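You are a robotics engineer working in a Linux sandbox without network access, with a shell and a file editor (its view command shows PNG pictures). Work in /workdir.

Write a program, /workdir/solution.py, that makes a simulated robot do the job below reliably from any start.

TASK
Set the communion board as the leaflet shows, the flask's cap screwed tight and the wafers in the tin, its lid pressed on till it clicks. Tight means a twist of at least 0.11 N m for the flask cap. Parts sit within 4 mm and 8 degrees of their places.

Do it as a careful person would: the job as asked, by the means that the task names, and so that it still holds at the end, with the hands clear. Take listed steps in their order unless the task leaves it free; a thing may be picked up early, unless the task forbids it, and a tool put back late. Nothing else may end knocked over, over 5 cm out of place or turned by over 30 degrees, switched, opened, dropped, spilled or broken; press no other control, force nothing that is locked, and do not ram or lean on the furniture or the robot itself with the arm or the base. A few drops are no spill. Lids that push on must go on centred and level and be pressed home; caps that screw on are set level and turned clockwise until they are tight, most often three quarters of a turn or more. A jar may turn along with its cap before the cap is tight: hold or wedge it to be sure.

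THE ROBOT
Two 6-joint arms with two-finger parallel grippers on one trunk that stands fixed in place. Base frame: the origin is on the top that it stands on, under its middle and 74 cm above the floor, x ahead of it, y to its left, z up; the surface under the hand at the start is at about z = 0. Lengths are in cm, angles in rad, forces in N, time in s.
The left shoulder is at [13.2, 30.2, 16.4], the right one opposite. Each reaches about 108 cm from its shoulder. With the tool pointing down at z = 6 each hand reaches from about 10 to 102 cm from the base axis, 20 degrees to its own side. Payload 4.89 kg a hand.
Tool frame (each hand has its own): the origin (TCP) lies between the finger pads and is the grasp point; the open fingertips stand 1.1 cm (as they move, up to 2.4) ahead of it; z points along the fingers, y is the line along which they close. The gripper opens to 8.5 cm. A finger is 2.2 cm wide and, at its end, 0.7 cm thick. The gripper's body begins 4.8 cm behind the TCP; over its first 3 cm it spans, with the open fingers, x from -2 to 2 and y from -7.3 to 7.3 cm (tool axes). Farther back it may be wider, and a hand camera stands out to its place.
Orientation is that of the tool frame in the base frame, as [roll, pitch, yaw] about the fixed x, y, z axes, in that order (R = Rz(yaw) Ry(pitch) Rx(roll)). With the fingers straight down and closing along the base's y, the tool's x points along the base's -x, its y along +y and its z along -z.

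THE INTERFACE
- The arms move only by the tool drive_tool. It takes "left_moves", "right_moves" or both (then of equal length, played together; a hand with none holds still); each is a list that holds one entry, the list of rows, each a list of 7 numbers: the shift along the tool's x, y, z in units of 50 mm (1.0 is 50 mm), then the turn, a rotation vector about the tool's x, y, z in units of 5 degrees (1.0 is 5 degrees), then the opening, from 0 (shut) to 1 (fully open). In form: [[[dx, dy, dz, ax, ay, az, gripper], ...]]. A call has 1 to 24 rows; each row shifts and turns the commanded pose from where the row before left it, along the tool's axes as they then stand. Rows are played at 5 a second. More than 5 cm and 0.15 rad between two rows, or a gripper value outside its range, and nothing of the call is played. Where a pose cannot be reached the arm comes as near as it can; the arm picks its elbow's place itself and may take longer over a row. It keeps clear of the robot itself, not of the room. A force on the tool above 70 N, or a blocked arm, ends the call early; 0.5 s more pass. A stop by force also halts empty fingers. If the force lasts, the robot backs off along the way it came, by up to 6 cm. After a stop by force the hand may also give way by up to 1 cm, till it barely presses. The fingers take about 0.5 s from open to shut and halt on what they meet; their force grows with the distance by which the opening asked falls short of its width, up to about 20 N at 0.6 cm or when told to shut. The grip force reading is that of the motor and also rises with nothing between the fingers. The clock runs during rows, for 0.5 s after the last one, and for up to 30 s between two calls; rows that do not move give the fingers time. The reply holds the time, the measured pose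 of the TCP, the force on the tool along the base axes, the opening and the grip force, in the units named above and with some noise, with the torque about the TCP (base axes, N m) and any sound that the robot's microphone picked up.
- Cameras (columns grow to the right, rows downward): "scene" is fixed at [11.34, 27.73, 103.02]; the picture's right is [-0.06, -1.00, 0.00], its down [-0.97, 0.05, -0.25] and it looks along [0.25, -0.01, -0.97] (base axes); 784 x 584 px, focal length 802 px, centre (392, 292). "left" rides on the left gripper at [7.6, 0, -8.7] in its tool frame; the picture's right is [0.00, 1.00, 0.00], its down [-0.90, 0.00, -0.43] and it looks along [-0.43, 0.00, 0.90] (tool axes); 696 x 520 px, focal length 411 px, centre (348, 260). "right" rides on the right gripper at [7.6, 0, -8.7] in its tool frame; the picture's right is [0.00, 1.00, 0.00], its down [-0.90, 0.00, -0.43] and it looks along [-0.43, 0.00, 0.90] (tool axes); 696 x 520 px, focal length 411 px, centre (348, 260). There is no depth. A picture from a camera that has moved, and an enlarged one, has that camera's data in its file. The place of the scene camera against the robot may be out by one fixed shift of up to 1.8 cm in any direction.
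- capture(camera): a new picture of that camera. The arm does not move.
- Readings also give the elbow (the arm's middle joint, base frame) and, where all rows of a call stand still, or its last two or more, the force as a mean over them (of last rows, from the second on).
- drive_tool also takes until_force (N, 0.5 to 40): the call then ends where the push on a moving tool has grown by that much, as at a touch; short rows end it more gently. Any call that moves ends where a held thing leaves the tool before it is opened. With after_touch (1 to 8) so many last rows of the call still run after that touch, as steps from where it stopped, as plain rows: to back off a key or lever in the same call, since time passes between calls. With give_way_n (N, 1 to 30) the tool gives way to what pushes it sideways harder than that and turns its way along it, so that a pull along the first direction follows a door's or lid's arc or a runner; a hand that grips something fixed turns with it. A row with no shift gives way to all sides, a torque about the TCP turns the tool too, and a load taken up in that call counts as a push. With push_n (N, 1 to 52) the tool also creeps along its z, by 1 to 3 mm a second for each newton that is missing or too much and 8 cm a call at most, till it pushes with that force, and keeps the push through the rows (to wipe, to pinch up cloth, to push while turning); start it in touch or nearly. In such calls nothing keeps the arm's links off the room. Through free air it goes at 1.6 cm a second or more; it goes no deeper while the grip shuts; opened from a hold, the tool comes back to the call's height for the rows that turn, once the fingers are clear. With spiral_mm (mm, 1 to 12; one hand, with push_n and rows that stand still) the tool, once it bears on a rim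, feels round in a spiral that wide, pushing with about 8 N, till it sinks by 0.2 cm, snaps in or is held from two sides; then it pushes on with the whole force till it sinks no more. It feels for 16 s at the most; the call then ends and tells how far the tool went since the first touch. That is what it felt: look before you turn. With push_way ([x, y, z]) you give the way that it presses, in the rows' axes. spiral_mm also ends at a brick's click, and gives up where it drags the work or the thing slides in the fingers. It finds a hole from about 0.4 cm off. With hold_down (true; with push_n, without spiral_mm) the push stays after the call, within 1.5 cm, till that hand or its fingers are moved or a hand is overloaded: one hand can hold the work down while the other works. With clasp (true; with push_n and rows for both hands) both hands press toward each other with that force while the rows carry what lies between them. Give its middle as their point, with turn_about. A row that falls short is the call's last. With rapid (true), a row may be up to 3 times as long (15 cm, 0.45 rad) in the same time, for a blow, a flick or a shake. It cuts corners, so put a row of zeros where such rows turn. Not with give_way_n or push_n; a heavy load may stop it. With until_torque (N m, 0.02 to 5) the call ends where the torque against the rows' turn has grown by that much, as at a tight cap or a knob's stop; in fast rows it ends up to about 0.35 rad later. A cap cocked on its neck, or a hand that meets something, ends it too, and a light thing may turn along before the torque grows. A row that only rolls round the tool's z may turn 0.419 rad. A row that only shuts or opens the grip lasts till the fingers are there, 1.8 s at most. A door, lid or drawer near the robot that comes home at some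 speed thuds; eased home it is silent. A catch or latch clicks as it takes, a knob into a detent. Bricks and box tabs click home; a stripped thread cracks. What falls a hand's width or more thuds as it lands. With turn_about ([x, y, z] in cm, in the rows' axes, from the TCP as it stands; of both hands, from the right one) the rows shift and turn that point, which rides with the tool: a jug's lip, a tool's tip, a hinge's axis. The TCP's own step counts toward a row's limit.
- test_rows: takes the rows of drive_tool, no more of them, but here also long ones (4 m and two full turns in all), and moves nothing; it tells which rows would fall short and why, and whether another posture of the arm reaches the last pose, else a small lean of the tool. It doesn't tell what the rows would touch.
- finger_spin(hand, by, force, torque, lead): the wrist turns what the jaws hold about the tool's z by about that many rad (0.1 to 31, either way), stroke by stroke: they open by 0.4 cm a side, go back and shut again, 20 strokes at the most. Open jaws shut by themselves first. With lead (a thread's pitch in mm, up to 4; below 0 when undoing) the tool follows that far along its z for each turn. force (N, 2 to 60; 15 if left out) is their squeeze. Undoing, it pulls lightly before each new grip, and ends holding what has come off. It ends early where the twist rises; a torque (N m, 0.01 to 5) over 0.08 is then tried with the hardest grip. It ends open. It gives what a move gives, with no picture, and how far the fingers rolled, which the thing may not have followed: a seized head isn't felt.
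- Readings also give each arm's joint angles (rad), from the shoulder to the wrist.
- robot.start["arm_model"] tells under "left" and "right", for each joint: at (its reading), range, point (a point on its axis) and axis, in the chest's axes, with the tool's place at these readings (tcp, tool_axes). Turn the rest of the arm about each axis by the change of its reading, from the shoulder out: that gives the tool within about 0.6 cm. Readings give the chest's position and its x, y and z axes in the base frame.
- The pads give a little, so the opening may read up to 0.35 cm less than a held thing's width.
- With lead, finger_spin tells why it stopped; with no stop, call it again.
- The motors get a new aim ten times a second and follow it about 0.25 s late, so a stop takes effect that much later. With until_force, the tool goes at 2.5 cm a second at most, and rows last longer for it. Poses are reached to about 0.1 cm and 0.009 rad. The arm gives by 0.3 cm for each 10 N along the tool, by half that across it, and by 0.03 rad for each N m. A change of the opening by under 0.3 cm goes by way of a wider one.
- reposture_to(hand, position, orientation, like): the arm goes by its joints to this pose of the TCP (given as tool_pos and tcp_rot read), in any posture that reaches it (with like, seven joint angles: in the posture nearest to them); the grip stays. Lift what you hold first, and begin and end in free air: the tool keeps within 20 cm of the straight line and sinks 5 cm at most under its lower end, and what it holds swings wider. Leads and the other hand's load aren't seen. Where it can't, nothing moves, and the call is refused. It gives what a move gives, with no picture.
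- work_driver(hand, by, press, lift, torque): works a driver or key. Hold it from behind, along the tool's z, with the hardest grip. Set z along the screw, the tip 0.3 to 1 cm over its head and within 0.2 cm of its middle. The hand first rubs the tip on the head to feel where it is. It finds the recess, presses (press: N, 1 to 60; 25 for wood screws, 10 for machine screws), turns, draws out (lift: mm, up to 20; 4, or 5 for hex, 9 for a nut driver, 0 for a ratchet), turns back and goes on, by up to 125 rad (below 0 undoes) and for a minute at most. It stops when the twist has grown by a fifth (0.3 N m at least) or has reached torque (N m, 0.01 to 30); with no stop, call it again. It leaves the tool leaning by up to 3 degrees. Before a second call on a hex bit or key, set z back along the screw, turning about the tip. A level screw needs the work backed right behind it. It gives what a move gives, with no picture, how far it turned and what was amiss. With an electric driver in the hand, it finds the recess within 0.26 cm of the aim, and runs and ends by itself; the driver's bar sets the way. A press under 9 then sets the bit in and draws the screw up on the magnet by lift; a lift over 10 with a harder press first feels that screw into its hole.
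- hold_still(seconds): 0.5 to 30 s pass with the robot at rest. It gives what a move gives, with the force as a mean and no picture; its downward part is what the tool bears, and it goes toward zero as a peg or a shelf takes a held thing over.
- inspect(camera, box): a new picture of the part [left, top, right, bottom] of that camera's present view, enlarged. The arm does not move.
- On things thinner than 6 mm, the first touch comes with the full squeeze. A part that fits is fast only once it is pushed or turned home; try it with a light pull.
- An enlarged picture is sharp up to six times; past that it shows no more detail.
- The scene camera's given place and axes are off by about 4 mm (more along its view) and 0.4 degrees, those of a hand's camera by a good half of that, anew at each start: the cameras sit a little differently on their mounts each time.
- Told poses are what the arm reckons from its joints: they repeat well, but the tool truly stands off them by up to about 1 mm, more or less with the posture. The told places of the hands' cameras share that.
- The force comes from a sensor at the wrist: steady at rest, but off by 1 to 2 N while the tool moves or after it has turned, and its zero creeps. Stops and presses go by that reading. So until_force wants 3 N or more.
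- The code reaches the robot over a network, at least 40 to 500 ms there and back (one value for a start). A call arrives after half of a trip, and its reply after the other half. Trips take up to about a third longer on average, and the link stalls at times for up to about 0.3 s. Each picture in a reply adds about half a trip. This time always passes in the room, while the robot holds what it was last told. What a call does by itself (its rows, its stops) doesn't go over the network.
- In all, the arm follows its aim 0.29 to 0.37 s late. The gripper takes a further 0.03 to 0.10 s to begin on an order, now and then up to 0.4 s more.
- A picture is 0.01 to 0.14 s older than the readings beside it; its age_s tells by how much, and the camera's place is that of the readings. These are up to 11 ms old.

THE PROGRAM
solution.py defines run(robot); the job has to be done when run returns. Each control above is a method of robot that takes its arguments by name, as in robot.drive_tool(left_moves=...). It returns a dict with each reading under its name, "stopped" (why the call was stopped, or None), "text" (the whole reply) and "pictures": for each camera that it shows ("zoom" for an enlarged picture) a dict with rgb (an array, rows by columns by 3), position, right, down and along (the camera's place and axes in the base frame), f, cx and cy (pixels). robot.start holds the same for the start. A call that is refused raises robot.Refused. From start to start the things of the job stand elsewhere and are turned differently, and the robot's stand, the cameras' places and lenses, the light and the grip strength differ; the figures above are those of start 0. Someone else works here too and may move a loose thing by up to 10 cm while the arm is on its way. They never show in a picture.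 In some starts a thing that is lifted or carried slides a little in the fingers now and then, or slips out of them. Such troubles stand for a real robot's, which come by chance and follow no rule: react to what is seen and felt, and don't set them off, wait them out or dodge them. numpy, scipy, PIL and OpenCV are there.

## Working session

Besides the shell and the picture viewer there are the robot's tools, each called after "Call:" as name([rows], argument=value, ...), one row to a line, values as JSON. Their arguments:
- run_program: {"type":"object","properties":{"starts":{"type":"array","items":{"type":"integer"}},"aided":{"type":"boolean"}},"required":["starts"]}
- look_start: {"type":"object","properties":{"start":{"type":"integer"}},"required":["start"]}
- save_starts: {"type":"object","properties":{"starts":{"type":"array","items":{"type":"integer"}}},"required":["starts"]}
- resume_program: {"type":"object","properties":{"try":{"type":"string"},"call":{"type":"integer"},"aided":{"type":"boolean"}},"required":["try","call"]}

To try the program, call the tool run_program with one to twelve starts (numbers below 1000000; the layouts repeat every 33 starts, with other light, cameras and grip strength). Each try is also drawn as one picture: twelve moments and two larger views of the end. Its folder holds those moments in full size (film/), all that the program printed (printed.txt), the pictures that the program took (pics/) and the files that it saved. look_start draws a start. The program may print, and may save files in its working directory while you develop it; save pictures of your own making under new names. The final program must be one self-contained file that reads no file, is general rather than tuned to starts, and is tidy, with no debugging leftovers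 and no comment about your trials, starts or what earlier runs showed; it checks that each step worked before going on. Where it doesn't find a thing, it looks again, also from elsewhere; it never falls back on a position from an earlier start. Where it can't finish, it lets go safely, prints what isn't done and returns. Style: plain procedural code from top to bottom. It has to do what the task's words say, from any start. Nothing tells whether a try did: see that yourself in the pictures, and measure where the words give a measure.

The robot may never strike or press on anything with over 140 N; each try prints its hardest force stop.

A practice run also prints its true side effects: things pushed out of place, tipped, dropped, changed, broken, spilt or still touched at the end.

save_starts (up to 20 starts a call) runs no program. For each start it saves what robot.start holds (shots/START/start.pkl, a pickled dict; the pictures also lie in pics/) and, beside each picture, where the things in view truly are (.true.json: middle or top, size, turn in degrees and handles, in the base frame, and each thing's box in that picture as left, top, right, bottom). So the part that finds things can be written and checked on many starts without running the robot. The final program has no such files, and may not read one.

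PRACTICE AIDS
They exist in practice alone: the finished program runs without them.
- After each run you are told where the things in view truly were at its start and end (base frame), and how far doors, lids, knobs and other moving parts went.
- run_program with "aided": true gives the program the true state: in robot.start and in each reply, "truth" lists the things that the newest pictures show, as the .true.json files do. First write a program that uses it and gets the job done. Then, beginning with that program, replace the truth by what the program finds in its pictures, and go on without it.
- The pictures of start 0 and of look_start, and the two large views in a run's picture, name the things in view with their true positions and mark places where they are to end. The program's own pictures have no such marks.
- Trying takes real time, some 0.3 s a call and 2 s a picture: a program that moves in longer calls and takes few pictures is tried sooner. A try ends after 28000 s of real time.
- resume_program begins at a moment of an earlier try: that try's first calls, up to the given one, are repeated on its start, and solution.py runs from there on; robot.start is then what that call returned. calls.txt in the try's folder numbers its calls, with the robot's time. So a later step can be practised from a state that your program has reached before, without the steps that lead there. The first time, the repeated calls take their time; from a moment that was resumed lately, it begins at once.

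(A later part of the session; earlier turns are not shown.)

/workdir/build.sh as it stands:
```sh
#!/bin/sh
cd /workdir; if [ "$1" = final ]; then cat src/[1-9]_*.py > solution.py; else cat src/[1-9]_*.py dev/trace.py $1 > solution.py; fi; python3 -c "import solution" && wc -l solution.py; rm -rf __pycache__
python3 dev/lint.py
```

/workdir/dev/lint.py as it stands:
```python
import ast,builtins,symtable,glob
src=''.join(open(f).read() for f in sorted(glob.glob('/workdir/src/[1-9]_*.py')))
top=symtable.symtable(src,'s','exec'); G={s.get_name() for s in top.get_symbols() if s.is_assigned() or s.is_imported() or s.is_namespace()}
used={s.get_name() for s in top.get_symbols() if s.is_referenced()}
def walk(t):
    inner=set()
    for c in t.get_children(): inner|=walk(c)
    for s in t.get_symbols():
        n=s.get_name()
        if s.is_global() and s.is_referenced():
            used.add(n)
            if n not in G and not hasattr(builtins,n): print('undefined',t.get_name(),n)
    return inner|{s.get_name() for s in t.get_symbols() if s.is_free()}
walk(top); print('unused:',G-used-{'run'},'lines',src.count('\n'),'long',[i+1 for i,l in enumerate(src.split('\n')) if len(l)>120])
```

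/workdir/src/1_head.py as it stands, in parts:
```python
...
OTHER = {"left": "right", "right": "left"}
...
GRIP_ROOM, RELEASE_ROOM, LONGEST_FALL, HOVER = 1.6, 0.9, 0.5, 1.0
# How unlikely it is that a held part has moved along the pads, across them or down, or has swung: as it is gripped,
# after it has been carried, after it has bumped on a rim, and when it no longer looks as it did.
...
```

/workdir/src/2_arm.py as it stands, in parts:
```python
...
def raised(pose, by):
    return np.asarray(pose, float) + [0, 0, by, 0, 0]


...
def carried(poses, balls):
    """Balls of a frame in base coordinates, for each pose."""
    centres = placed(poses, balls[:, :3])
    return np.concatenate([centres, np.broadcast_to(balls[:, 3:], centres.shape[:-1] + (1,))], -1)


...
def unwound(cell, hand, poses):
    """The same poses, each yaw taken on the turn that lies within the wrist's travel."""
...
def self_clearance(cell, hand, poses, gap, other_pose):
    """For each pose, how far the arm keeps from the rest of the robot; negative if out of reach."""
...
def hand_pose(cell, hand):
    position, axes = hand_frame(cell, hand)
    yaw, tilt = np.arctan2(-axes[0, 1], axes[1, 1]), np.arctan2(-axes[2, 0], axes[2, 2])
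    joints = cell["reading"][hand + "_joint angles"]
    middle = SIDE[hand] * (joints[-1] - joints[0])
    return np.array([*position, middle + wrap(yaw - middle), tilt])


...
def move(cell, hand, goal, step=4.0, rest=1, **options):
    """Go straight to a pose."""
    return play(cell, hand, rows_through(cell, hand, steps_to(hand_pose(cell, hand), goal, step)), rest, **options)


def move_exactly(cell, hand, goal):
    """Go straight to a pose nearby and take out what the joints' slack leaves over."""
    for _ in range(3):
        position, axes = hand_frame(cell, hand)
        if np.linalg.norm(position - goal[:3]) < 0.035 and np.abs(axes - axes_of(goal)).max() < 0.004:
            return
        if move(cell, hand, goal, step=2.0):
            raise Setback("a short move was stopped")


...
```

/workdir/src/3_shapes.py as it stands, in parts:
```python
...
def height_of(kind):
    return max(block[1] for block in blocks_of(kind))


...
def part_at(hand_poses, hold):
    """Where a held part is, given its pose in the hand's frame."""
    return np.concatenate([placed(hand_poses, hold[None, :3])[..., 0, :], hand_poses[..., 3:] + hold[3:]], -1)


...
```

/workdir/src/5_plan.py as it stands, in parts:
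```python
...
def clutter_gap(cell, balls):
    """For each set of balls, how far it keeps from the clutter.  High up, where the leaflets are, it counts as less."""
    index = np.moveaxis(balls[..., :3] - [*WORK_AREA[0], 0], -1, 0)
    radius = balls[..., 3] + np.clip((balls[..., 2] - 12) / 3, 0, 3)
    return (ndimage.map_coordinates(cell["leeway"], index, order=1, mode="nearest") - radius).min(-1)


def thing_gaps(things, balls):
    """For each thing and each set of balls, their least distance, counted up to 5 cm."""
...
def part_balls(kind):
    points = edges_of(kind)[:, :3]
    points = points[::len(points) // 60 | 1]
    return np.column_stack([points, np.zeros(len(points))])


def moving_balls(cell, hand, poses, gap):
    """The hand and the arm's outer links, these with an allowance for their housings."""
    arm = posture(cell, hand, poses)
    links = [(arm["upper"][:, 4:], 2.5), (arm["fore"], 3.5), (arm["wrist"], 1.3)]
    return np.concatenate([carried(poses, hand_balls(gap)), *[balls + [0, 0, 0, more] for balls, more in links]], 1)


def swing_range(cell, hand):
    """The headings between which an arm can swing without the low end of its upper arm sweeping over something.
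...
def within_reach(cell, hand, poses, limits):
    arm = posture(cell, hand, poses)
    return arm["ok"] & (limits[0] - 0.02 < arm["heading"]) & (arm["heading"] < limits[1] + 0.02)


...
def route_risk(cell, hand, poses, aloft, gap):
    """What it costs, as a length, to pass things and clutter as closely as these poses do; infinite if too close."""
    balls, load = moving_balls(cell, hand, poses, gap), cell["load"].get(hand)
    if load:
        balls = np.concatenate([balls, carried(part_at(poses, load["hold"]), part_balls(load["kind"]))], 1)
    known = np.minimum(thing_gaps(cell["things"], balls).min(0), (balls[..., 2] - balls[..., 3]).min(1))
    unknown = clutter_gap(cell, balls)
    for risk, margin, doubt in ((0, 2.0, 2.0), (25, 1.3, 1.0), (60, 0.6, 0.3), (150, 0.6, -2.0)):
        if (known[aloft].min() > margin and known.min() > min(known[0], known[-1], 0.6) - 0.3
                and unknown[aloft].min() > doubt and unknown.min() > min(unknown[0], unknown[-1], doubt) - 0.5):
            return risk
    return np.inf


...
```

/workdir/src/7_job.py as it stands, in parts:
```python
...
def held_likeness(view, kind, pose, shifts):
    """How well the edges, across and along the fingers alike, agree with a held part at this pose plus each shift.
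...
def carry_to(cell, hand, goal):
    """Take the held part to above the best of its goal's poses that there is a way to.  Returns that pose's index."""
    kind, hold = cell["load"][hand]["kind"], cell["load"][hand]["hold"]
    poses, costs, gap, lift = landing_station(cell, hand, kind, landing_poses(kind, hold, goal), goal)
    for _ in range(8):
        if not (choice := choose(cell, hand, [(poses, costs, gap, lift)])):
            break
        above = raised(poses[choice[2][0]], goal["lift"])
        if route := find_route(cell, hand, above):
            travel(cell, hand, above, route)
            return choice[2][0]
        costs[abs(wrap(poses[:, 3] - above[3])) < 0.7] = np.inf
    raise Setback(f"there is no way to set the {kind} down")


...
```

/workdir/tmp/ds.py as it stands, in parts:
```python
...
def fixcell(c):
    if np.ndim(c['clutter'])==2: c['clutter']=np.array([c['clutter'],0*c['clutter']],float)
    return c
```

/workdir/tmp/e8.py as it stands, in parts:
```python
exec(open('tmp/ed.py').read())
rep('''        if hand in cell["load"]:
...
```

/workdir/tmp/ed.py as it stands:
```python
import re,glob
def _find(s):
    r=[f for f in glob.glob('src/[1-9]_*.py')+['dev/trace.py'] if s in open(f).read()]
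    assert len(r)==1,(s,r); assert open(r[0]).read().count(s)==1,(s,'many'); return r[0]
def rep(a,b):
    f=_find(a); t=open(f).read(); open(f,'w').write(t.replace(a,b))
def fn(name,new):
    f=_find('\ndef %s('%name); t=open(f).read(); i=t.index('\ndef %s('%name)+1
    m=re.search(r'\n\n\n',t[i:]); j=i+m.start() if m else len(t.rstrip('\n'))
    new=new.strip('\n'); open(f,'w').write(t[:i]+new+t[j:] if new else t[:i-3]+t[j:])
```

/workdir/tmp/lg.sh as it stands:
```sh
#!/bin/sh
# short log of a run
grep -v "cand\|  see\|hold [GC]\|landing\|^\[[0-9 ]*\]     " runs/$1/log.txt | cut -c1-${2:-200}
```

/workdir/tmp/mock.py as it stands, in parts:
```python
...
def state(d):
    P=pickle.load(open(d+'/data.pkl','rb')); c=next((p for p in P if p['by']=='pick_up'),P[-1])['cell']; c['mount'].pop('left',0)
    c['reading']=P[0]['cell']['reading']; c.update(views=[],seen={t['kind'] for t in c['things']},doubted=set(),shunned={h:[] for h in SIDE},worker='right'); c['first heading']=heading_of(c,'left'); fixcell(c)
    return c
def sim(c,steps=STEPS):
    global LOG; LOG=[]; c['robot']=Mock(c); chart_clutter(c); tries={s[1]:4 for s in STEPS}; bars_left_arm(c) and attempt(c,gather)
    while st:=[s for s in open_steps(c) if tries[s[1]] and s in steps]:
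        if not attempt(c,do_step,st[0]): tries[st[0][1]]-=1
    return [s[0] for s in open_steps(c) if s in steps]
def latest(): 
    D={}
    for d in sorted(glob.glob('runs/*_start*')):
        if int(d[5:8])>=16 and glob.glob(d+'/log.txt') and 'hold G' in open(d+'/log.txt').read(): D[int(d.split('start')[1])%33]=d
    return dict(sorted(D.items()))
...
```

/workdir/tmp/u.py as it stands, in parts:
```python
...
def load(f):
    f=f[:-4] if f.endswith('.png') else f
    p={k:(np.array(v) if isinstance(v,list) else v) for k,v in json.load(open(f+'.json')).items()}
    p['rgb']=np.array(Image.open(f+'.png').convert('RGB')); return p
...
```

```bash
cd /workdir && cat > tmp/e1.py <<'E'
exec(open('tmp/ed.py').read())
rep('''        balls = np.concatenate([balls, carried(part_at(poses, load["hold"]), part_balls(load["kind"]))], 1)
''','''        part = carried(part_at(poses, load["hold"]), part_balls(load["kind"]))
        part[aloft, :, 2] -= SAG * height_of(load["kind"])
        balls = np.concatenate([balls, part], 1)
''')
rep('''        above = raised(poses[choice[2][0]], goal["lift"])
''','''        above = raised(poses[choice[2][0]], goal["lift"] + SAG * height_of(kind))
''')
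rep('''# How unlikely it is that a held part''','''# A carried part is given room to slide down in the fingers by this share of its height.
SAG = 0.2
# How unlikely it is that a held part''')
rep('''        if move(cell, hand, goal, step=2.0):
''','''        if move(cell, hand, goal, step=2.0, until_force=25):
''')
E
python3 tmp/e1.py; cat > tmp/t1.py <<'E'
__name__='x'
exec(open('tmp/mock.py').read())
P=pickle.load(open('runs/040_start1034/data.pkl','rb'))
c0=[p for p in P if p['call']<=395][-1]['cell']
c=[p for p in P if p['call']==442][0]['cell']; c['clutter']=c0['clutter']; fixcell(c); c['views']=[]
_pt=pick_up
def pick_up(cell,t,plan): say(t,plan['pick'],plan['hold'],plan['cost'],clutter_gap(cell,moving_balls(cell,plan['hand'],plan['pick'][None],4.8))); _pt(cell,t,plan)
say(sim(c),LOG)
E
python3 tmp/t1.py; (python3 tmp/mock.py $(seq 0 16) > tmp/m_a.txt & python3 tmp/mock.py $(seq 17 32) > tmp/m_b.txt; wait; cat tmp/m_a.txt tmp/m_b.txt | cut -c1-230)
```

```text
{'kind': 'cup', 'pose': array([48.924,  5.952,  1.194,  5.489,  1.466])} [49.387  5.48   2.882  5.489 -0.524] [-1.416  0.    -1.131  0.     1.99 ] 8.544915903961662 [-0.193]
{'kind': 'cup', 'pose': array([34.254, 21.277,  1.194,  0.393,  1.466]), 'set aside at': np.float64(1.466)} [38.013 22.834  2.85   3.534 -0.262] [ 3.501  0.    -2.653  0.    -1.204] 5.236719402789752 [3.558]
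{'kind': 'cup', 'pose': array([28.   , 26.   ,  0.   , -0.785,  0.   ]), 'set aside at': np.float64(0.0)} [28.    26.     4.596 -0.262  0.   ] [ 0.     0.    -4.596  0.     0.   ] 1.8096283995923008 [14.598]
[] ['cup:l9A', 'cup:l5A', 'cup:l2']
0 [] 11s fla:r1 cap:r1 roll5.5 tin:r4 waf:r4 lid:r2 pla:l6 pla:l3 cro:l0 cup:l1 cup:l2 cup:l2 cup:l2
1 [] 12s fla:r5 cap:r6A !Setback: the right hand has no clear way to [35. 52.  6.]. cap:r7A cap:r1 roll5.5 tin:r3 waf:r12A waf:r4 lid:r6A lid:r3 pla:r2 cro:r1 cup:r1 cup:r1 cup:r2 cup:r4
2 [] 15s fla:r1@0.3 cap:l5A cap:l2A cap:l1 roll5.5 tin:l2 waf:r9@0.3 lid:r5A@0.3 lid:r2@0.3 pla:r4@0.3 cro:l6 cup:l2 cup:l2 cup:l2 cup:l2
3 [] 17s fla:r9 cap:l4 cap:l1 roll5.5 tin:l4 waf:l3 lid:l5A lid:r4 pla:l7 cro:l0 cup:l1 cup:l1 cup:l1 cup:r3
4 [] 12s fla:r1@1.3 cap:r4A@1.3 cap:r1@1.3 roll3.8 tin:r4@1.3 waf:r4@1.3 lid:r2@1.3 pla:r4@1.3 cro:r4@0.2 cup:r2 cup:r1 cup:r3 cup:l9 cup:l6
5 [] 13s fla:r1 cap:r1 roll5.5 tin:r4 waf:r4 lid:r5 pla:l6 pla:l3 cro:l0 cup:l2 cup:l2 cup:l1 cup:l2
6 [] 13s fla:r1 cap:r1 roll5.5 tin:r2 waf:r4 lid:r2 pla:l5 pla:l2 cro:l1 cup:l2 cup:l2 cup:l1 cup:r4
7 [] 21s fla:l4 fla:l1 cap:r3 roll5.5 tin:r8 waf:r3 lid:r4A lid:r2 pla:l4 cro:l1 cup:r3 cup:r1 cup:r2 cup:r3
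8 [] 16s fla:r3 cap:r2 roll5.5 tin:r3 waf:r2 lid:r2 pla:r2 cro:r1 cup:r2 cup:r2 cup:r2 cup:r2
9 [] 14s fla:r2 cap:l4 cap:l1 roll5.5 tin:l4 waf:l2 lid:r4 pla:r2 cro:r1 cup:r2 cup:r1 cup:r2 cup:l4
10 [] 18s fla:r3@0.8 cap:r1@0.8 roll1.8 tin:r4@0.8 waf:r8@0.2 lid:r4@0.8 pla:r2@0.8 cro:r6@0.2 cup:r2 cup:r4 cup:l5 cup:l2 cup:r8
11 [] 18s fla:r2 cap:r3A cap:r1 roll5.5 tin:r2 waf:r2 lid:l8 lid:l5 pla:r7 cro:l3 cup:l1 cup:l1 cup:l2 cup:l2
12 [] 8s fla:r2 cap:r1 roll5.5 tin:r5 waf:r6 lid:r2 pla:r4 cro:r0 cup:r2 cup:r1 cup:r2 cup:r3
13 [] 17s fla:r24A fla:r1 cap:r1 roll5.5 tin:r2 waf:r4 lid:r4A lid:r2 pla:r6 cro:r1 cup:r1 cup:r1 cup:r2 cup:r5
14 [] 15s fla:r2 cap:r8A cap:r2 roll5.5 tin:r3 waf:r3 lid:r2 pla:l8 pla:l5 cro:l1 cup:l1 cup:l2 cup:l2 cup:l2
15 [] 14s fla:r2 cap:l4 cap:l1 roll4.5 tin:l6 waf:r9 lid:r1 pla:r2 cro:r0 cup:r3 cup:r2 cup:l4 cup:r7
16 [] 9s fla:r3 cap:r4 roll5.5 tin:r3 waf:r2 lid:r2 pla:r2 cro:r1 cup:r1 cup:r1 cup:r2 cup:r2
17 [] 13s fla:l5 fla:l2 cap:r5 roll5.5 tin:r4 waf:r3 lid:r2 pla:r3 cro:r1 cup:r1 cup:r2 cup:l4 cup:l2
18 [] 9s fla:r6@0.1 cap:r3A@0.1 cap:r1@0.1 roll5.5 tin:r3@0.1 waf:r5@0.1 lid:r7A@0.1 lid:r2@0.1 pla:r2@0.1 cro:l5 cro:l2 cup:l2 cup:l1 cup:l2 cup:l2
19 [] 13s fla:r3 cap:l5 cap:l2 roll5.5 tin:l3 waf:l4 lid:r4 pla:r2 cro:r1 cup:r2 cup:r1 cup:l4 cup:l2
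20 [] 10s fla:r1 cap:r2 roll5.5 tin:r4 waf:r4 lid:r3A lid:r13 pla:r4 cro:l3 cro:l1 cup:l2 cup:l2 cup:l1 cup:l2
21 [] 13s fla:r4@0.2 cap:r3@0.7 roll1.4 tin:l7 tin:l4 waf:l2 lid:l2 pla:l2 cro:r9@0.2 cup:r2 cup:r3 cup:l4 cup:l2
22 [] 16s fla:r1@0.8 cap:l4 cap:l2 roll5.5 tin:l5 waf:l2 lid:l6 pla:l2 fla:l5A cro:l1 cup:l2 cup:l2 cup:l2 cup:l4
23 [] 15s fla:r12 cap:r1 roll5.5 tin:r3 waf:r3 lid:r4A lid:r2 pla:l5 pla:l2 cro:l0 cup:l1 cup:l2 cup:l2 cup:l4
24 [] 24s fla:r1 cap:r1 roll5.5 tin:r4 waf:l22 waf:l19 lid:l2 pla:l2 cro:l1 cup:l2 cup:l2 cup:l2 cup:l2
25 [] 36s fla:l6 fla:l3 cap:l1 roll5.5 tin:l4 waf:l2 lid:r9 pla:r4 cro:r1 cup:r2 cup:r2 cup:l4 cup:l12 !Setback: the left hand has no clear way to [ 49. -12.   9.]. cup:l12 !Setback: the left hand has no clear way to [ 49. -12.   
26 [] 14s fla:r3 cap:l4 cap:l1 roll5.5 tin:l2 waf:l4 lid:r10 pla:r2 cro:r1 cup:r2 cup:r2 cup:r2 cup:r2
27 [] 14s fla:r2 cap:r4A cap:r1 roll5.5 tin:r3 waf:r3 lid:r2 pla:l5 pla:l2 cro:l2 cup:l2 cup:l2 cup:l2 cup:r5
28 [] 13s fla:r2 cap:l5 cap:l2 roll5.5 tin:l4 waf:l2 lid:r7 pla:r3 cro:r1 cup:r1 cup:r1 cup:r2 cup:l5
29 [] 18s fla:l5 fla:l2 cap:l1 roll5.5 tin:l5 waf:l4 lid:l2 pla:l4 cro:l0 cup:l2 cup:l2 cup:l2 cup:r9
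30 [] 9s fla:r2 cap:r2 roll5.5 tin:r4 waf:r2 lid:r2 pla:r2 cro:l6 cro:l4 cup:l1 cup:l1 cup:l2 cup:l3
31 [] 12s fla:r3 cap:r3 roll4.7 tin:r2 waf:r2 lid:r2 pla:r2 cro:r0 cup:r1 cup:r2 cup:r3 cup:r4
32 [] 8s fla:r1 cap:r1 roll5.5 tin:r4 waf:r5 lid:r5 pla:r4 cro:r1 cup:r1 cup:r2 cup:r4 cup:r4
```

```bash
cd /workdir && grep "^25" tmp/m_b.txt | cut -c200-900; cat > tmp/t1.py <<'E'
__name__='x'
exec(open('tmp/mock.py').read())
np.set_printoptions(precision=1)
_fr=find_route
def find_route(cell,hand,goal):
    r=_fr(cell,hand,goal)
    if r is None and N[0]<2:
        N[0]+=1
        g=unwound(cell,hand,goal)[0]; gap=cell['gap'][hand]
        for nm,p0 in (('start',hand_pose(cell,hand)),('goal',g)):
            poses=p0+np.outer(np.arange(0,30,3),[0,0,1,0,0]); b=moving_balls(cell,hand,poses,gap)
            say(nm,hand,p0,'\n clutter',clutter_gap(cell,b),'\n things',thing_gaps(cell['things'],b).min(0),'\n self',self_clearance(cell,hand,poses,gap,hand_pose(cell,OTHER[hand])),within_reach(cell,hand,poses,swing_range(cell,hand))*1)
        gg=clutter_gap(cell,b[0][:,None]); i=np.argsort(gg)[:2]; say(np.c_[b[0][i],gg[i]],i)
    return r
L=latest()
for s in (25,1):
    N=[0]; say(L[s]); c=state(L[s]); sim(c)
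E
python3 tmp/t1.py; grep -h "plan" runs/040_start1023/log.txt | head -0
```

```text
s no clear way to [ 49. -12.   9.]. cup:l15
runs/031_start25
start left [27.6  8.9  8.9 -2.1 -0. ] 
 clutter [12.2 12.5 12.9 13.4 14.3 15.3 17.  17.  17.  17. ] 
 things [2.4 5.  5.  5.  5.  5.  5.  5.  5.  5. ] 
 self [10.9 10.9 10.9 10.9 10.9 10.9 10.9 10.9 10.9 10.9] [1 1 1 1 1 1 1 1 1 1]
goal left [ 49.  -12.    8.6   0.5   0.3] 
 clutter [-2.1 -3.1 -3.1 -2.6 -1.7 -0.6  0.6  2.4  3.7  4.4] 
 things [2.7 5.  5.  5.  5.  5.  5.  5.  5.  5. ] 
 self [12.5 12.5 12.5 12.5 12.5 12.5 12.5 12.5 12.5 12.5] [1 1 1 1 1 1 1 1 1 1]
[[ 53.3 -16.3  16.7   0.9  -2.1]
 [ 52.5 -16.2  14.5   0.9  -1.1]] [36 32]
start left [27.6  8.9  8.9 -2.1 -0. ] 
 clutter [12.2 12.5 12.9 13.4 14.3 15.3 17.  17.  17.  17. ] 
 things [2.4 5.  5.  5.  5.  5.  5.  5.  5.  5. ] 
 self [10.9 10.9 10.9 10.9 10.9 10.9 10.9 10.9 10.9 10.9] [1 1 1 1 1 1 1 1 1 1]
goal left [ 49.  -12.    8.6  -2.6  -0.3] 
 clutter [-2.1 -3.1 -3.1 -2.6 -1.7 -0.6  0.6  2.4  3.7  4.4] 
 things [2.7 5.  5.  5.  5.  5.  5.  5.  5.  5. ] 
 self [12.5 12.5 12.5 12.5 12.5 12.5 12.5 12.5 12.5 12.5] [1 1 1 1 1 1 1 1 1 1]
[[ 53.3 -16.3  16.7   0.9  -2.1]
 [ 52.5 -16.2  14.5   0.9  -1.1]] [39 35]
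runs/038_start1024
start right [32.8 23.6 13.1  3.4  0.5] 
 clutter [11.6 12.9 12.8 12.8 12.8 12.8 12.9 12.9 12.9 12.9] 
 things [2.6 5.  5.  5.  5.  5.  5.  5.  5.  5. ] 
 self [8.1 8.1 8.1 8.1 8.1 8.1 8.1 8.1 8.1 8.1] [1 1 1 1 1 1 1 1 1 1]
goal right [34.7 51.7  6.4 -1.3  0.5] 
 clutter [3.4 4.8 4.9 4.2 4.1 5.  4.1 4.7 5.3 5.9] 
 things [2.7 5.  5.  5.  5.  5.  5.  5.  5.  5. ] 
 self [ 8.5  8.8  9.   9.1 -9.  -9.  -9.  -9.  -9.  -9. ] [1 1 1 1 0 0 0 0 0 0]
[[34.2 53.7 18.8  2.1  3.4]
 [32.  52.6  5.2  0.4  4.9]] [52  0]
```

```bash
cd /workdir && ./build.sh
```

```text
1842 solution.py
unused: set() lines 1782 long []
```

Call:
run_program(starts=[2014,2016,2024,2026,2037,2038,2015,2017,2023,2034,2035,2033])

```text
start 2014: the program ran to its end; ended at 1773 s after 880 calls; force stops 0; side effects: none; picture: runs/041_start2014/film.png
truly, at the start (base frame, cm): communion board middle [30.0, 14.5, 1.2], turned -90.0 degrees; communion cup middle [42.6, 32.3, 1.9], turned -173.0 degrees; communion cup middle [43.0, 25.3, 1.9], turned 116.0 degrees; communion cup middle [40.6, 17.2, 1.9], turned -65.0 degrees; communion cup middle [42.7, 2.5, 1.9], turned -85.0 degrees; juice flask middle [43.2, 47.3, 3.9], turned 151.0 degrees; bread tin middle [13.5, 17.8, 1.5], turned -137.0 degrees; wafer pack middle [47.5, 53.9, 1.7], turned 5.0 degrees; footed plate middle [30.3, 41.4, 1.7], turned -26.0 degrees; brass cross middle [25.3, 33.4, 5.3], turned -158.0 degrees; flask cap middle [34.5, 52.7, 0.8], turned -116.0 degrees; tin lid middle [19.5, 47.1, 0.9], turned 89.0 degrees; notched side middle [24.1, 88.0, 7.6], turned -90.0 degrees; notched side middle [24.1, 94.0, 7.6], turned -90.0 degrees; ink cartridge middle [41.5, -7.2, 5.0],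 turned -90.0 degrees; oak plinth middle [21.5, 69.0, 2.2], turned -90.0 degrees
truly, at the end (base frame, cm): communion board middle [30.0, 14.5, 1.2], turned -90.0 degrees; communion cup middle [25.9, 22.9, 2.7], turned -129.0 degrees; communion cup middle [25.9, 11.7, 2.7], turned 119.0 degrees; communion cup middle [25.9, 6.2, 2.7], turned -32.0 degrees; communion cup middle [25.9, 17.3, 2.7], turned -72.0 degrees; juice flask middle [33.0, 23.8, 4.7], turned -55.0 degrees; bread tin middle [33.1, 5.8, 2.3], turned 162.0 degrees; footed plate middle [33.0, 12.9, 2.5], turned -42.0 degrees; brass cross middle [33.0, 18.7, 6.1], turned -90.0 degrees; flask cap middle [33.0, 23.8, 8.2], turned 6.0 degrees; tin lid middle [33.1, 5.8, 4.1], turned 13.0 degrees
Setback: not found: wafers.
Setback: the right hand has no clear way to [35. 52.  6.].
Setback: not found: wafers.
Setback: not found: wafers.
Setback: not found: wafers.
Setback: not found: wafers.
Setback: not found: wafers.
Setback: the plate is not where it was.
The board is set.

start 2016: the program ran to its end; ended at 782 s after 500 calls; force stops 0; side effects: none; picture: runs/041_start2016/film.png
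truly, at the start (base frame, cm): communion board middle [22.1, 14.9, 1.2], turned 83.0 degrees; communion cup middle [34.1, 6.8, 1.9], turned -155.0 degrees; communion cup middle [4.4, 24.2, 1.9], turned 70.0 degrees; communion cup middle [39.6, 30.9, 1.9], turned 65.0 degrees; communion cup middle [44.7, 9.4, 1.9], turned -49.0 degrees; juice flask middle [17.8, 40.6, 3.9], turned 0.0 degrees; bread tin middle [26.9, 35.9, 1.5], turned -121.0 degrees; wafer pack middle [32.8, 44.0, 1.7], turned 7.0 degrees; footed plate middle [51.8, 52.7, 1.7], turned 94.0 degrees; brass cross middle [45.3, 18.0, 5.3], turned 159.0 degrees; flask cap middle [42.8, 41.7, 0.8], turned -135.0 degrees; tin lid middle [26.2, 50.4, 0.9], turned 0.0 degrees; marker leaflet middle [62.0, -18.1, 13.3], turned -90.0 degrees; oak plinth middle [21.5, 69.0, 2.2], turned -90.0 degrees; ledge bar middle [7.5, 69.0, 0.7], turned -88.0 degrees; thumb nut middle [0.3, 64.5, 0.8], turned 90.0 degrees
truly, at the end (base frame, cm): communion board middle [22.2, 14.9, 1.2], turned 83.0 degrees; communion cup middle [26.0, 11.7, 2.7], turned -161.0 degrees; communion cup middle [27.3, 22.7, 2.7], turned 48.0 degrees; communion cup middle [25.3, 6.0, 2.7], turned 56.0 degrees; communion cup middle [26.7, 17.1, 2.7], turned 21.0 degrees; juice flask middle [18.2, 6.0, 4.7], turned -20.0 degrees; bread tin middle [20.3, 24.0, 2.3], turned -157.0 degrees; footed plate middle [19.5, 16.8, 2.5], turned 132.0 degrees; brass cross middle [18.8, 11.1, 6.1], turned 83.0 degrees; flask cap middle [18.2, 6.0, 8.2], turned 165.0 degrees; tin lid middle [20.3, 24.0, 4.2], turned 98.0 degrees
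Setback: the wafers is not where it was.
The board is set.

start 2024: the program ran to its end; ended at 920 s after 486 calls; force stops 0; side effects: none; picture: runs/041_start2024/film.png
truly, at the start (base frame, cm): communion board middle [24.1, 8.1, 1.2], turned 175.0 degrees; communion cup middle [45.2, 9.4, 1.9], turned 75.0 degrees; communion cup middle [48.8, -7.8, 1.9], turned -26.0 degrees; communion cup middle [36.3, 23.1, 1.9], turned 6.0 degrees; communion cup middle [43.4, 2.2, 1.9], turned 47.0 degrees; juice flask middle [26.4, 39.4, 3.9], turned 78.0 degrees; bread tin middle [38.9, 36.4, 1.5], turned -8.0 degrees; wafer pack middle [30.6, 21.0, 1.7], turned -68.0 degrees; footed plate middle [19.0, 42.5, 1.7], turned 3.0 degrees; brass cross middle [34.0, 54.1, 5.3], turned 8.0 degrees; tin lid middle [43.4, 53.7, 0.9], turned -99.0 degrees; marker leaflet middle [62.1, -18.0, 13.3], turned -90.0 degrees; notched side middle [24.1, 94.0, 7.6], turned -90.0 degrees; notched side middle [24.1, 88.0, 7.6], turned -90.0 degrees; marker cap middle [45.5, -22.0, 1.7], turned 90.0 degrees; parts block middle [24.0, 94.5, 0.9], turned -90.0 degrees
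truly, at the end (base frame, cm): communion board middle [24.1, 8.1, 1.2], turned 175.0 degrees; communion cup middle [27.2, 12.0, 2.7], turned 85.0 degrees; communion cup middle [16.2, 13.0, 2.7], turned 179.0 degrees; communion cup middle [32.8, 11.5, 2.7], turned 18.0 degrees; communion cup middle [21.6, 12.5, 2.7], turned 41.0 degrees; juice flask middle [33.1, 4.4, 4.7], turned -94.0 degrees; footed plate middle [22.2, 5.3, 2.5], turned 29.0 degrees; brass cross middle [28.1, 4.8, 6.1], turned -5.0 degrees; flask cap middle [33.1, 4.4, 8.2], turned -142.0 degrees; tin lid middle [15.1, 5.8, 4.1], turned 77.0 degrees
Setback: the cap is not where it was.
The board is set.

start 2026: the program ran to its end; ended at 703 s after 456 calls; force stops 0; side effects: none; picture: runs/041_start2026/film.png
truly, at the start (base frame, cm): communion board middle [20.0, 18.3, 1.2], turned 71.0 degrees; communion cup middle [35.8, 23.1, 1.9], turned -97.0 degrees; communion cup middle [41.0, 11.7, 1.9], turned 94.0 degrees; communion cup middle [44.3, 18.3, 1.9], turned 90.0 degrees; juice flask middle [16.0, 37.6, 3.9], turned -115.0 degrees; bread tin middle [35.8, 39.0, 1.5], turned -90.0 degrees; wafer pack middle [34.5, 46.7, 1.7], turned 112.0 degrees; footed plate middle [45.3, 48.2, 1.7], turned 95.0 degrees; brass cross middle [34.6, 13.5, 5.3], turned 112.0 degrees; flask cap middle [42.9, 26.6, 0.8], turned 72.0 degrees; tin lid middle [22.2, 45.7, 0.9], turned -49.0 degrees; marker leaflet middle [62.2, -18.2, 13.3], turned -90.0 degrees; notched side middle [24.1, 88.0, 7.6], turned -90.0 degrees; notched side middle [24.1, 94.0, 7.6], turned -90.0 degrees; oak plinth middle [21.5, 69.0, 2.2], turned -90.0 degrees; ledge bar middle [7.5, 69.0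, 0.7], turned -88.0 degrees
truly, at the end (base frame, cm): communion board middle [20.0, 18.3, 1.2], turned 71.0 degrees; communion cup middle [21.1, 9.0, 2.7], turned -178.0 degrees; communion cup middle [24.9, 19.5, 2.7], turned -151.0 degrees; communion cup middle [23.0, 14.3, 2.7], turned 61.0 degrees; communion cup middle [26.7, 24.9, 2.7], turned -126.0 degrees; juice flask middle [14.1, 10.7, 4.7], turned 159.0 degrees; bread tin middle [20.1, 27.6, 2.3], turned 47.0 degrees; wafer pack middle [20.3, 27.6, 2.9], turned -165.0 degrees; footed plate middle [17.7, 20.8, 2.5], turned -50.0 degrees; brass cross middle [15.7, 15.3, 6.1], turned 71.0 degrees; flask cap middle [14.1, 10.7, 8.2], turned 112.0 degrees; tin lid middle [20.1, 27.6, 4.1], turned -115.0 degrees
The board is set.

start 2037: the program ran to its end; ended at 728 s after 486 calls; force stops 0; side effects: none; picture: runs/041_start2037/film.png
truly, at the start (base frame, cm): communion board middle [32.6, 14.7, 1.2], turned -87.0 degrees; communion cup middle [48.1, -2.2, 1.9], turned -170.0 degrees; communion cup middle [46.0, 16.4, 1.9], turned -55.0 degrees; communion cup middle [45.7, 4.2, 1.9], turned 33.0 degrees; communion cup middle [47.5, 23.9, 1.9], turned 93.0 degrees; juice flask middle [36.0, 33.4, 3.9], turned 67.0 degrees; bread tin middle [18.1, 33.6, 1.5], turned 99.0 degrees; footed plate middle [42.9, 51.6, 1.7], turned -120.0 degrees; brass cross middle [45.5, 29.8, 5.3], turned -125.0 degrees; tin lid middle [33.2, 49.2, 0.9], turned 152.0 degrees; notched side middle [24.1, 88.0, 7.6], turned -90.0 degrees; bible stand leaflet middle [45.4, 81.0, 13.3], turned -90.0 degrees; oak plinth middle [21.5, 69.0, 2.2], turned -90.0 degrees; notched side middle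 [24.1, 94.0, 7.6], turned -90.0 degrees; ink cartridge middle [41.5, -7.2, 5.0], turned -90.0 degrees; ink cartridge middle [41.5, -12.8, 5.0], turned -90.0 degrees
truly, at the end (base frame, cm): communion board middle [32.6, 14.7, 1.2], turned -87.0 degrees; communion cup middle [28.8, 6.2, 2.7], turned 56.0 degrees; communion cup middle [28.3, 17.3, 2.7], turned -8.0 degrees; communion cup middle [27.9, 22.9, 2.7], turned 82.0 degrees; communion cup middle [28.6, 11.8, 2.7], turned -27.0 degrees; juice flask middle [35.2, 24.1, 4.7], turned -102.0 degrees; bread tin middle [36.0, 6.1, 2.3], turned -123.0 degrees; footed plate middle [35.7, 13.3, 2.5], turned -176.0 degrees; brass cross middle [35.4, 19.1, 6.1], turned -88.0 degrees; flask cap middle [35.2, 24.1, 8.2], turned -160.0 degrees; tin lid middle [36.0, 6.1, 4.1], turned 77.0 degrees
The board is set.

start 2038: the program ran to its end; ended at 792 s after 486 calls; force stops 0; side effects: none; picture: runs/041_start2038/film.png
truly, at the start (base frame, cm): communion board middle [31.8, 11.7, 1.2], turned -88.0 degrees; communion cup middle [47.5, 21.8, 1.9], turned -18.0 degrees; communion cup middle [45.3, -1.9, 1.9], turned 54.0 degrees; communion cup middle [19.0, 0.4, 1.9], turned -13.0 degrees; communion cup middle [48.7, -12.2, 1.9], turned -7.0 degrees; juice flask middle [51.9, 46.1, 3.9], turned 160.0 degrees; bread tin middle [27.9, 31.1, 1.5], turned -49.0 degrees; wafer pack middle [37.5, 33.9, 1.7], turned 40.0 degrees; brass cross middle [44.7, 10.9, 5.3], turned 131.0 degrees; flask cap middle [43.9, 3.8, 0.8], turned -2.0 degrees; tin lid middle [12.0, 25.0, 0.9], turned -8.0 degrees; ink cartridge middle [41.5, -12.2, 5.0], turned -90.0 degrees; communion leaflet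 middle [61.9, 20.5, 13.3], turned -90.0 degrees; ink cartridge middle [41.5, -17.8, 5.0], turned -90.0 degrees; cartridge block middle [41.5, -15.0, 1.4], turned -90.0 degrees; bible stand leaflet middle [45.4, 76.0, 13.3], turned -90.0 degrees
truly, at the end (base frame, cm): communion board middle [31.8, 11.7, 1.2], turned -88.0 degrees; communion cup middle [27.7, 8.8, 2.7], turned -138.0 degrees; communion cup middle [27.5, 14.3, 2.7], turned 86.0 degrees; communion cup middle [27.4, 19.8, 2.7], turned 61.0 degrees; communion cup middle [27.9, 3.2, 2.7], turned -64.0 degrees; juice flask middle [34.6, 20.9, 4.7], turned 81.0 degrees; bread tin middle [35.1, 3.0, 2.3], turned -34.0 degrees; footed plate middle [34.9, 10.2, 2.5], turned -97.0 degrees; brass cross middle [34.7, 15.9, 6.1], turned -88.0 degrees; flask cap middle [34.6, 20.9, 8.2], turned 175.0 degrees; tin lid middle [35.1, 3.0, 4.1], turned 23.0 degrees
The board is set.

start 2015: the program ran to its end; ended at 728 s after 502 calls; force stops 0; side effects: none; picture: runs/041_start2015/film.png
truly, at the start (base frame, cm): communion board middle [30.2, 17.0, 1.2], turned -92.0 degrees; communion cup middle [47.3, 28.6, 1.9], turned 111.0 degrees; communion cup middle [43.4, 18.0, 1.9], turned -62.0 degrees; communion cup middle [44.6, 9.7, 1.9], turned -42.0 degrees; communion cup middle [42.7, 2.8, 1.9], turned -160.0 degrees; juice flask middle [32.9, 37.0, 3.9], turned 139.0 degrees; bread tin middle [44.2, 36.5, 1.5], turned 142.0 degrees; wafer pack middle [22.9, 52.1, 1.7], turned -34.0 degrees; footed plate middle [43.2, 45.1, 1.7], turned 104.0 degrees; brass cross middle [18.1, 31.5, 5.3], turned -83.0 degrees; flask cap middle [15.5, 19.0, 0.8], turned 144.0 degrees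; tin lid middle [20.1, 44.3, 0.9], turned 123.0 degrees; ink cartridge middle [41.5, -7.2, 5.0], turned -90.0 degrees; ink cartridge middle [41.5, -12.8, 5.0], turned -90.0 degrees; communion leaflet middle [61.9, 25.5, 13.3], turned -90.0 degrees; cartridge block middle [41.5, -10.0, 1.4], turned -90.0 degrees
truly, at the end (base frame, cm): communion board middle [30.2, 17.0, 1.2], turned -92.0 degrees; communion cup middle [25.8, 8.8, 2.7], turned -28.0 degrees; communion cup middle [26.1, 19.9, 2.7], turned -19.0 degrees; communion cup middle [26.0, 14.3, 2.7], turned -177.0 degrees; communion cup middle [26.3, 25.5, 2.7], turned -44.0 degrees; juice flask middle [33.6, 26.1, 4.7], turned 82.0 degrees; bread tin middle [32.8, 8.2, 2.3], turned 136.0 degrees; footed plate middle [33.1, 15.3, 2.5], turned -16.0 degrees; brass cross middle [33.4, 21.1, 6.1], turned -92.0 degrees; flask cap middle [33.6, 26.1, 8.2], turned 118.0 degrees; tin lid middle [32.8, 8.2, 4.1], turned 135.0 degrees
Setback: the tin is not where it was.
The board is set.

start 2017: the program ran to its end; ended at 812 s after 455 calls; force stops 0; side effects: none; picture: runs/041_start2017/film.png
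truly, at the start (base frame, cm): communion board middle [31.0, 16.0, 1.2], turned -88.0 degrees; communion cup middle [54.4, 53.2, 1.9], turned 58.0 degrees; communion cup middle [28.6, 33.5, 1.9], turned 74.0 degrees; communion cup middle [46.9, 9.6, 1.9], turned -11.0 degrees; communion cup middle [44.1, 21.9, 1.9], turned -63.0 degrees; juice flask middle [42.9, 30.5, 3.9], turned -164.0 degrees; bread tin middle [4.7, 27.7, 1.5], turned 36.0 degrees; wafer pack middle [47.3, 15.0, 1.7], turned 97.0 degrees; footed plate middle [37.7, 43.4, 1.7], turned 145.0 degrees; brass cross middle [24.1, 43.1, 5.3], turned -15.0 degrees; flask cap middle [17.4, 26.5, 0.8], turned -75.0 degrees; tin lid middle [17.4, 14.8, 0.9], turned 78.0 degrees; ink cartridge middle [41.5, -7.2, 5.0], turned -90.0 degrees; bible stand leaflet middle [45.4, 81.0, 13.3], turned -90.0 degrees; ink cartridge middle [41.5, -12.8, 5.0], turned -90.0 degrees; cartridge block middle [41.5, -10.0, 1.4], turned -90.0 degrees
truly, at the end (base frame, cm): communion board middle [31.0, 16.0, 1.2], turned -89.0 degrees; communion cup middle [27.0, 7.6, 2.7], turned -14.0 degrees; communion cup middle [26.9, 13.1, 2.7], turned 34.0 degrees; communion cup middle [26.8, 18.6, 2.7], turned 50.0 degrees; communion cup middle [26.6, 24.2, 2.7], turned -64.0 degrees; juice flask middle [33.8, 25.4, 4.7], turned 173.0 degrees; bread tin middle [34.2, 7.3, 2.3], turned -128.0 degrees; footed plate middle [34.0, 14.5, 2.5], turned 133.0 degrees; brass cross middle [33.9, 20.3, 6.1], turned 91.0 degrees; flask cap middle [33.8, 25.4, 8.2], turned 127.0 degrees; tin lid middle [34.2, 7.3, 4.1], turned 52.0 degrees
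Setback: the right hand has no clear way to [17. 26.  6.].
Setback: the cap is not where it was.
The board is set.

start 2023: the program ran to its end; ended at 643 s after 425 calls; force stops 0; side effects: none; picture: runs/041_start2023/film.png
truly, at the start (base frame, cm): communion board middle [25.4, 11.0, 1.2], turned -90.0 degrees; communion cup middle [42.4, 46.1, 1.9], turned -102.0 degrees; communion cup middle [37.9, 7.8, 1.9], turned -173.0 degrees; communion cup middle [42.5, -0.9, 1.9], turned -8.0 degrees; juice flask middle [31.7, 45.8, 3.9], turned -48.0 degrees; bread tin middle [30.6, 37.8, 1.5], turned 37.0 degrees; wafer pack middle [22.5, 43.3, 1.7], turned -127.0 degrees; footed plate middle [38.6, 18.1, 1.7], turned 39.0 degrees; brass cross middle [22.9, 36.6, 5.3], turned 26.0 degrees; flask cap middle [36.1, 30.0, 0.8], turned 127.0 degrees; tin lid middle [9.8, 15.5, 0.9], turned 128.0 degrees; ink cartridge middle [36.5, -12.2, 5.0], turned -90.0 degrees; oak plinth middle [16.5, 64.0, 2.2], turned -90.0 degrees; bible stand leaflet middle [40.4, 76.0, 13.3], turned -90.0 degrees; ink cartridge middle [36.5, -17.8, 5.0], turned -90.0 degrees; communion leaflet middle [56.9, 20.5, 13.3], turned -90.0 degrees
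truly, at the end (base frame, cm): communion board middle [25.5, 11.0, 1.2], turned -91.0 degrees; communion cup middle [21.2, 8.3, 2.7], turned 137.0 degrees; communion cup middle [21.1, 2.6, 2.7], turned -58.0 degrees; communion cup middle [21.4, 19.4, 2.7], turned -82.0 degrees; communion cup middle [21.3, 13.8, 2.7], turned 49.0 degrees; juice flask middle [28.7, 20.1, 4.7], turned -99.0 degrees; bread tin middle [28.4, 2.2, 2.3], turned 7.0 degrees; footed plate middle [28.5, 9.3, 2.5], turned 8.0 degrees; brass cross middle [28.6, 15.1, 6.1], turned -91.0 degrees; flask cap middle [28.7, 20.1, 8.2], turned -64.0 degrees; tin lid middle [28.4, 2.2, 4.1], turned 141.0 degrees
Setback: the right hand has no clear way to [32. 46. 13.].
Setback: the right hand has no clear way to [32. 46. 13.].
The board is set.

start 2034: the program ran to its end; ended at 4354 s after 989 calls; force stops 0; side effects: none; picture: runs/041_start2034/film.png
truly, at the start (base frame, cm): communion board middle [26.3, 16.8, 1.2], turned -96.0 degrees; communion cup middle [31.3, 50.6, 1.9], turned -31.0 degrees; communion cup middle [46.9, 2.8, 1.9], turned -68.0 degrees; communion cup middle [39.0, 6.0, 1.9], turned -83.0 degrees; communion cup middle [39.7, 18.8, 1.9], turned 43.0 degrees; juice flask middle [26.4, 40.3, 3.9], turned 85.0 degrees; bread tin middle [37.9, 51.8, 1.5], turned -87.0 degrees; wafer pack middle [44.1, 26.6, 1.7], turned 177.0 degrees; footed plate middle [42.7, 43.7, 1.7], turned -158.0 degrees; brass cross middle [18.7, 38.2, 5.3], turned -174.0 degrees; flask cap middle [47.2, 35.4, 0.8], turned 23.0 degrees; tin lid middle [33.4, 37.8, 0.9], turned -103.0 degrees; ink cartridge middle [41.5, -7.2, 5.0], turned -90.0 degrees; ink cartridge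 middle [41.5, -12.8, 5.0], turned -90.0 degrees; cartridge block middle [41.5, -10.0, 1.4], turned -90.0 degrees; marker leaflet middle [61.9, -18.0, 13.3], turned -90.0 degrees
truly, at the end (base frame, cm): communion board middle [26.4, 16.8, 1.2], turned -96.0 degrees; communion cup middle [28.2, 60.2, 3.3], turned -1.0 degrees; communion cup middle [22.0, 14.5, 2.7], turned 168.0 degrees; communion cup middle [22.4, 20.0, 2.7], turned -91.0 degrees; communion cup middle [23.0, 25.5, 2.7], turned 97.0 degrees; juice flask middle [30.3, 25.7, 4.7], turned 70.0 degrees; bread tin middle [28.4, 7.7, 2.3], turned -153.0 degrees; footed plate middle [29.1, 14.9, 2.5], turned 153.0 degrees; brass cross middle [29.8, 20.7, 6.1], turned 84.0 degrees; flask cap middle [30.3, 25.7, 8.2], turned 66.0 degrees; tin lid middle [28.4, 7.7, 4.2], turned -170.0 degrees
Setback: the cup slipped out of the fingers.
Setback: no hand can get at the cup.
Setback: the cup is not where it was.
Setback: the cup is not where it was.
Setback: not found: cup.
Setback: not found: cup.
Setback: not found: cup.
Not done: cup.

start 2035: the program ran to its end; ended at 722 s after 494 calls; force stops 0; side effects: none; picture: runs/041_start2035/film.png
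truly, at the start (base frame, cm): communion board middle [31.5, 15.0, 1.2], turned -89.0 degrees; communion cup middle [37.0, -0.9, 1.9], turned -177.0 degrees; communion cup middle [44.9, 13.0, 1.9], turned 172.0 degrees; communion cup middle [48.5, 29.6, 1.9], turned -6.0 degrees; communion cup middle [44.7, 7.3, 1.9], turned 53.0 degrees; juice flask middle [44.5, 22.0, 3.9], turned -85.0 degrees; bread tin middle [17.4, 29.3, 1.5], turned 112.0 degrees; wafer pack middle [36.8, 48.3, 1.7], turned -134.0 degrees; footed plate middle [40.8, 36.6, 1.7], turned 6.0 degrees; brass cross middle [20.4, 39.1, 5.3], turned -113.0 degrees; flask cap middle [16.9, 18.1, 0.8], turned -38.0 degrees; tin lid middle [30.1, 33.4, 0.9], turned -73.0 degrees; ink cartridge middle [41.5, -7.2, 5.0], turned -90.0 degrees; ink cartridge middle [41.5, -12.8, 5.0], turned -90.0 degrees; cartridge block middle [41.5, -10.0, 1.4], turned -90.0 degrees; filling stand middle [29.0, -9.0, 1.9], turned -90.0 degrees
truly, at the end (base frame, cm): communion board middle [31.5, 15.0, 1.2], turned -89.0 degrees; communion cup middle [27.5, 6.5, 2.7], turned 154.0 degrees; communion cup middle [27.3, 17.7, 2.7], turned 173.0 degrees; communion cup middle [27.4, 12.0, 2.7], turned -122.0 degrees; communion cup middle [27.1, 23.3, 2.7], turned 11.0 degrees; juice flask middle [34.4, 24.3, 4.7], turned 134.0 degrees; bread tin middle [34.8, 6.3, 2.3], turned -97.0 degrees; footed plate middle [34.5, 13.5, 2.5], turned -37.0 degrees; brass cross middle [34.4, 19.3, 6.1], turned -89.0 degrees; flask cap middle [34.4, 24.3, 8.2], turned -104.0 degrees; tin lid middle [34.7, 6.2, 4.2], turned -87.0 degrees
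Setback: the cap is not where it was.
The board is set.

start 2033: the program ran to its end; ended at 634 s after 435 calls; force stops 0; side effects: none; picture: runs/041_start2033/film.png
truly, at the start (base frame, cm): communion board middle [30.0, 14.5, 1.2], turned -90.0 degrees; communion cup middle [40.7, 4.7, 1.9], turned -31.0 degrees; communion cup middle [16.2, 17.0, 1.9], turned -162.0 degrees; communion cup middle [48.5, 6.7, 1.9], turned -58.0 degrees; communion cup middle [41.5, 12.7, 1.9], turned 139.0 degrees; juice flask middle [14.2, 25.5, 3.9], turned 55.0 degrees; bread tin middle [48.0, 22.9, 1.5], turned -92.0 degrees; wafer pack middle [44.7, 35.6, 1.7], turned 71.0 degrees; footed plate middle [36.4, 48.4, 1.7], turned -169.0 degrees; brass cross middle [47.4, 0.6, 5.3], turned 180.0 degrees; flask cap middle [41.0, 19.5, 0.8], turned 50.0 degrees; tin lid middle [19.2, 38.9, 0.9], turned -144.0 degrees; marker leaflet middle [61.9, -18.0, 13.3], turned -90.0 degrees; ink cartridge middle [41.5, -12.8, 5.0], turned -90.0 degrees; ink cartridge middle [41.5, -7.2, 5.0], turned -90.0 degrees; communion leaflet middle [61.9, 25.5, 13.3], turned -90.0 degrees
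truly, at the end (base frame, cm): communion board middle [30.0, 14.5, 1.2], turned -90.0 degrees; communion cup middle [25.8, 17.3, 2.7], turned 15.0 degrees; communion cup middle [25.9, 22.9, 2.7], turned 138.0 degrees; communion cup middle [25.7, 6.1, 2.7], turned -114.0 degrees; communion cup middle [25.9, 11.7, 2.7], turned 163.0 degrees; juice flask middle [33.0, 23.8, 4.7], turned -59.0 degrees; bread tin middle [33.0, 5.7, 2.3], turned -151.0 degrees; footed plate middle [33.0, 12.9, 2.5], turned -3.0 degrees; brass cross middle [33.0, 18.7, 6.1], turned -90.0 degrees; flask cap middle [33.0, 23.8, 8.2], turned -117.0 degrees; tin lid middle [33.0, 5.7, 4.1], turned -8.0 degrees
The board is set.
```

```bash
cd /workdir && grep "cand wafers\|stock\|SETB\|plan" runs/041_start2014/log.txt | cut -c1-150 | awk 'NR<=24 || /stock.*wafers\[/' ; echo; sh tmp/lg.sh 041_start2034 170 | awk '/plan.*cup/{p=1} p' | grep -v route | head -30
```

```text
[34 53]    cand wafers 0.00
[34 53] stock 9.0s 10 views cap[34.59 52.72 -0.    0.01 -0.  ] lid[19.57 47.21  0.    0.   -0.  ] cup[40.7  17.22  0.   -0.04 -0.  ] cup[42.78  2.53  
[41 75]    cand wafers 0.00
[41 75] stock 2.9s 11 views missing ['wafers', 'plate']
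[44 81]    cand wafers 0.00
[44 81]    cand wafers 1.57 0.23/3.6(48,56)
[44 81] stock 45.2s 12 views plate[30.29 44.14  1.41  4.71  1.07] missing ['wafers']
[47 114]    cand wafers 0.00
[47 114]    cand wafers 1.57 0.23/3.6(48,56)
[47 114] stock 3.2s 13 views missing ['wafers']
[53 126]    cand wafers 0.00 0.16/7.7(31,43)
[53 126]    cand wafers 1.57 0.25/4.5(48,55)
[53 126] stock 3.5s 13 views missing ['wafers']
[69 155]    cand wafers 0.00 0.16/7.6(31,43)
[69 155]    cand wafers 1.57 0.25/4.5(48,55)
[69 155] stock 3.6s 13 views missing ['wafers']
[73 171]    cand wafers 0.00 0.18/7.2(31,43)
[73 171]    cand wafers 1.57 0.25/4.5(48,55)
[73 171] stock 3.3s 13 views missing ['wafers']
[80 185]    cand wafers 0.00 0.18/6.8(31,43)
[80 185]    cand wafers 1.57 0.25/4.2(48,55) 0.16/7.3(32,42) 0.14/0.8(54,8)
[80 185] stock 3.9s 13 views missing ['wafers']
[83 192]    cand wafers 0.00 0.20/6.1(31,43)
[83 192]    cand wafers 1.57 0.26/3.5(48,56) 0.16/6.4(32,42) 0.08/1.5(55,5)
[586 1375] stock 5.9s 13 views wafers[47.73 53.5   0.    0.01  0.  ] missing []

[379 635] plan 0.7s cup[39.7  18.81  0.    0.01  0.  ] right cost 1.8 pick [39.7  18.81  4.6   1.32  0.  ] park 2.88 
[411 685] == do_step ('cup', (-2.8, -4.2), 0.8, 2.4)
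[411 685] plan 0.6s cup[39.02  5.97  0.   -0.01  0.  ] right cost 3.1 pick [38.91  6.16  4.57  2.09  0.26] park 2.88 
[440 728] == do_step ('cup', (2.8, -4.2), 0.8, 2.4)
[440 728] plan 0.5s cup[46.98  2.69  0.   -0.03  0.  ] left cost 3.6 pick [46.98  2.69  4.6  -0.03  0.  ] park 0.00 
[479 791] == do_step ('cup', (8.4, -4.2), 0.8, 2.4)
[479 791] plan 0.1s cup[31.41 50.56  0.    0.01  0.  ] left cost 2.1 pick [31.41 50.56  4.6   6.03  0.  ] park 0.00 
[496 816] !! SETBACK the cup slipped out of the fingers
[501 823] == do_step ('cup', (8.4, -4.2), 0.8, 2.4)
[504 829] stock 2.2s 2 views missing ['cup']
[508 839] stock 2.4s 3 views missing ['cup']
[512 853] stock 3.0s 4 views missing ['cup']
[521 876] stock 13.6s 5 views cup[ 28.6  -11.25   1.19   0.4    1.47] missing []
[521 876] !! SETBACK no hand can get at the cup
[521 876] == do_step ('cup', (8.4, -4.2), 0.8, 2.4)
[528 910] stock 4.0s 2 views cup[ 30.84 -12.9    1.19   4.71   1.47] missing []
[528 910] plan 2.5s cup[ 30.84 -12.9    1.19   4.71   1.47] right cost 15.1 pick [ 30.84 -17.56   2.94   7.85  -0.26] park 2.88 ASIDE
[531 922] !! SETBACK the cup is not where it was
[531 922] == do_step ('cup', (8.4, -4.2), 0.8, 2.4)
[534 928] stock 5.2s 2 views missing ['cup']
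[538 940] stock 6.9s 3 views missing ['cup']
[542 959] stock 6.4s 4 views missing ['cup']
[546 975] stock 11.6s 5 views missing ['cup']
[549 990] stock 13.2s 6 views missing ['cup']
[552 1008] stock 14.0s 7 views missing ['cup']
[561 1044] stock 18.1s 8 views missing ['cup']
[564 1065] stock 16.5s 9 views missing ['cup']
[571 1095] stock 24.8s 10 views missing ['cup']
[574 1123] stock 25.9s 11 views missing ['cup']
[578 1157] stock 24.5s 12 views missing ['cup']
```

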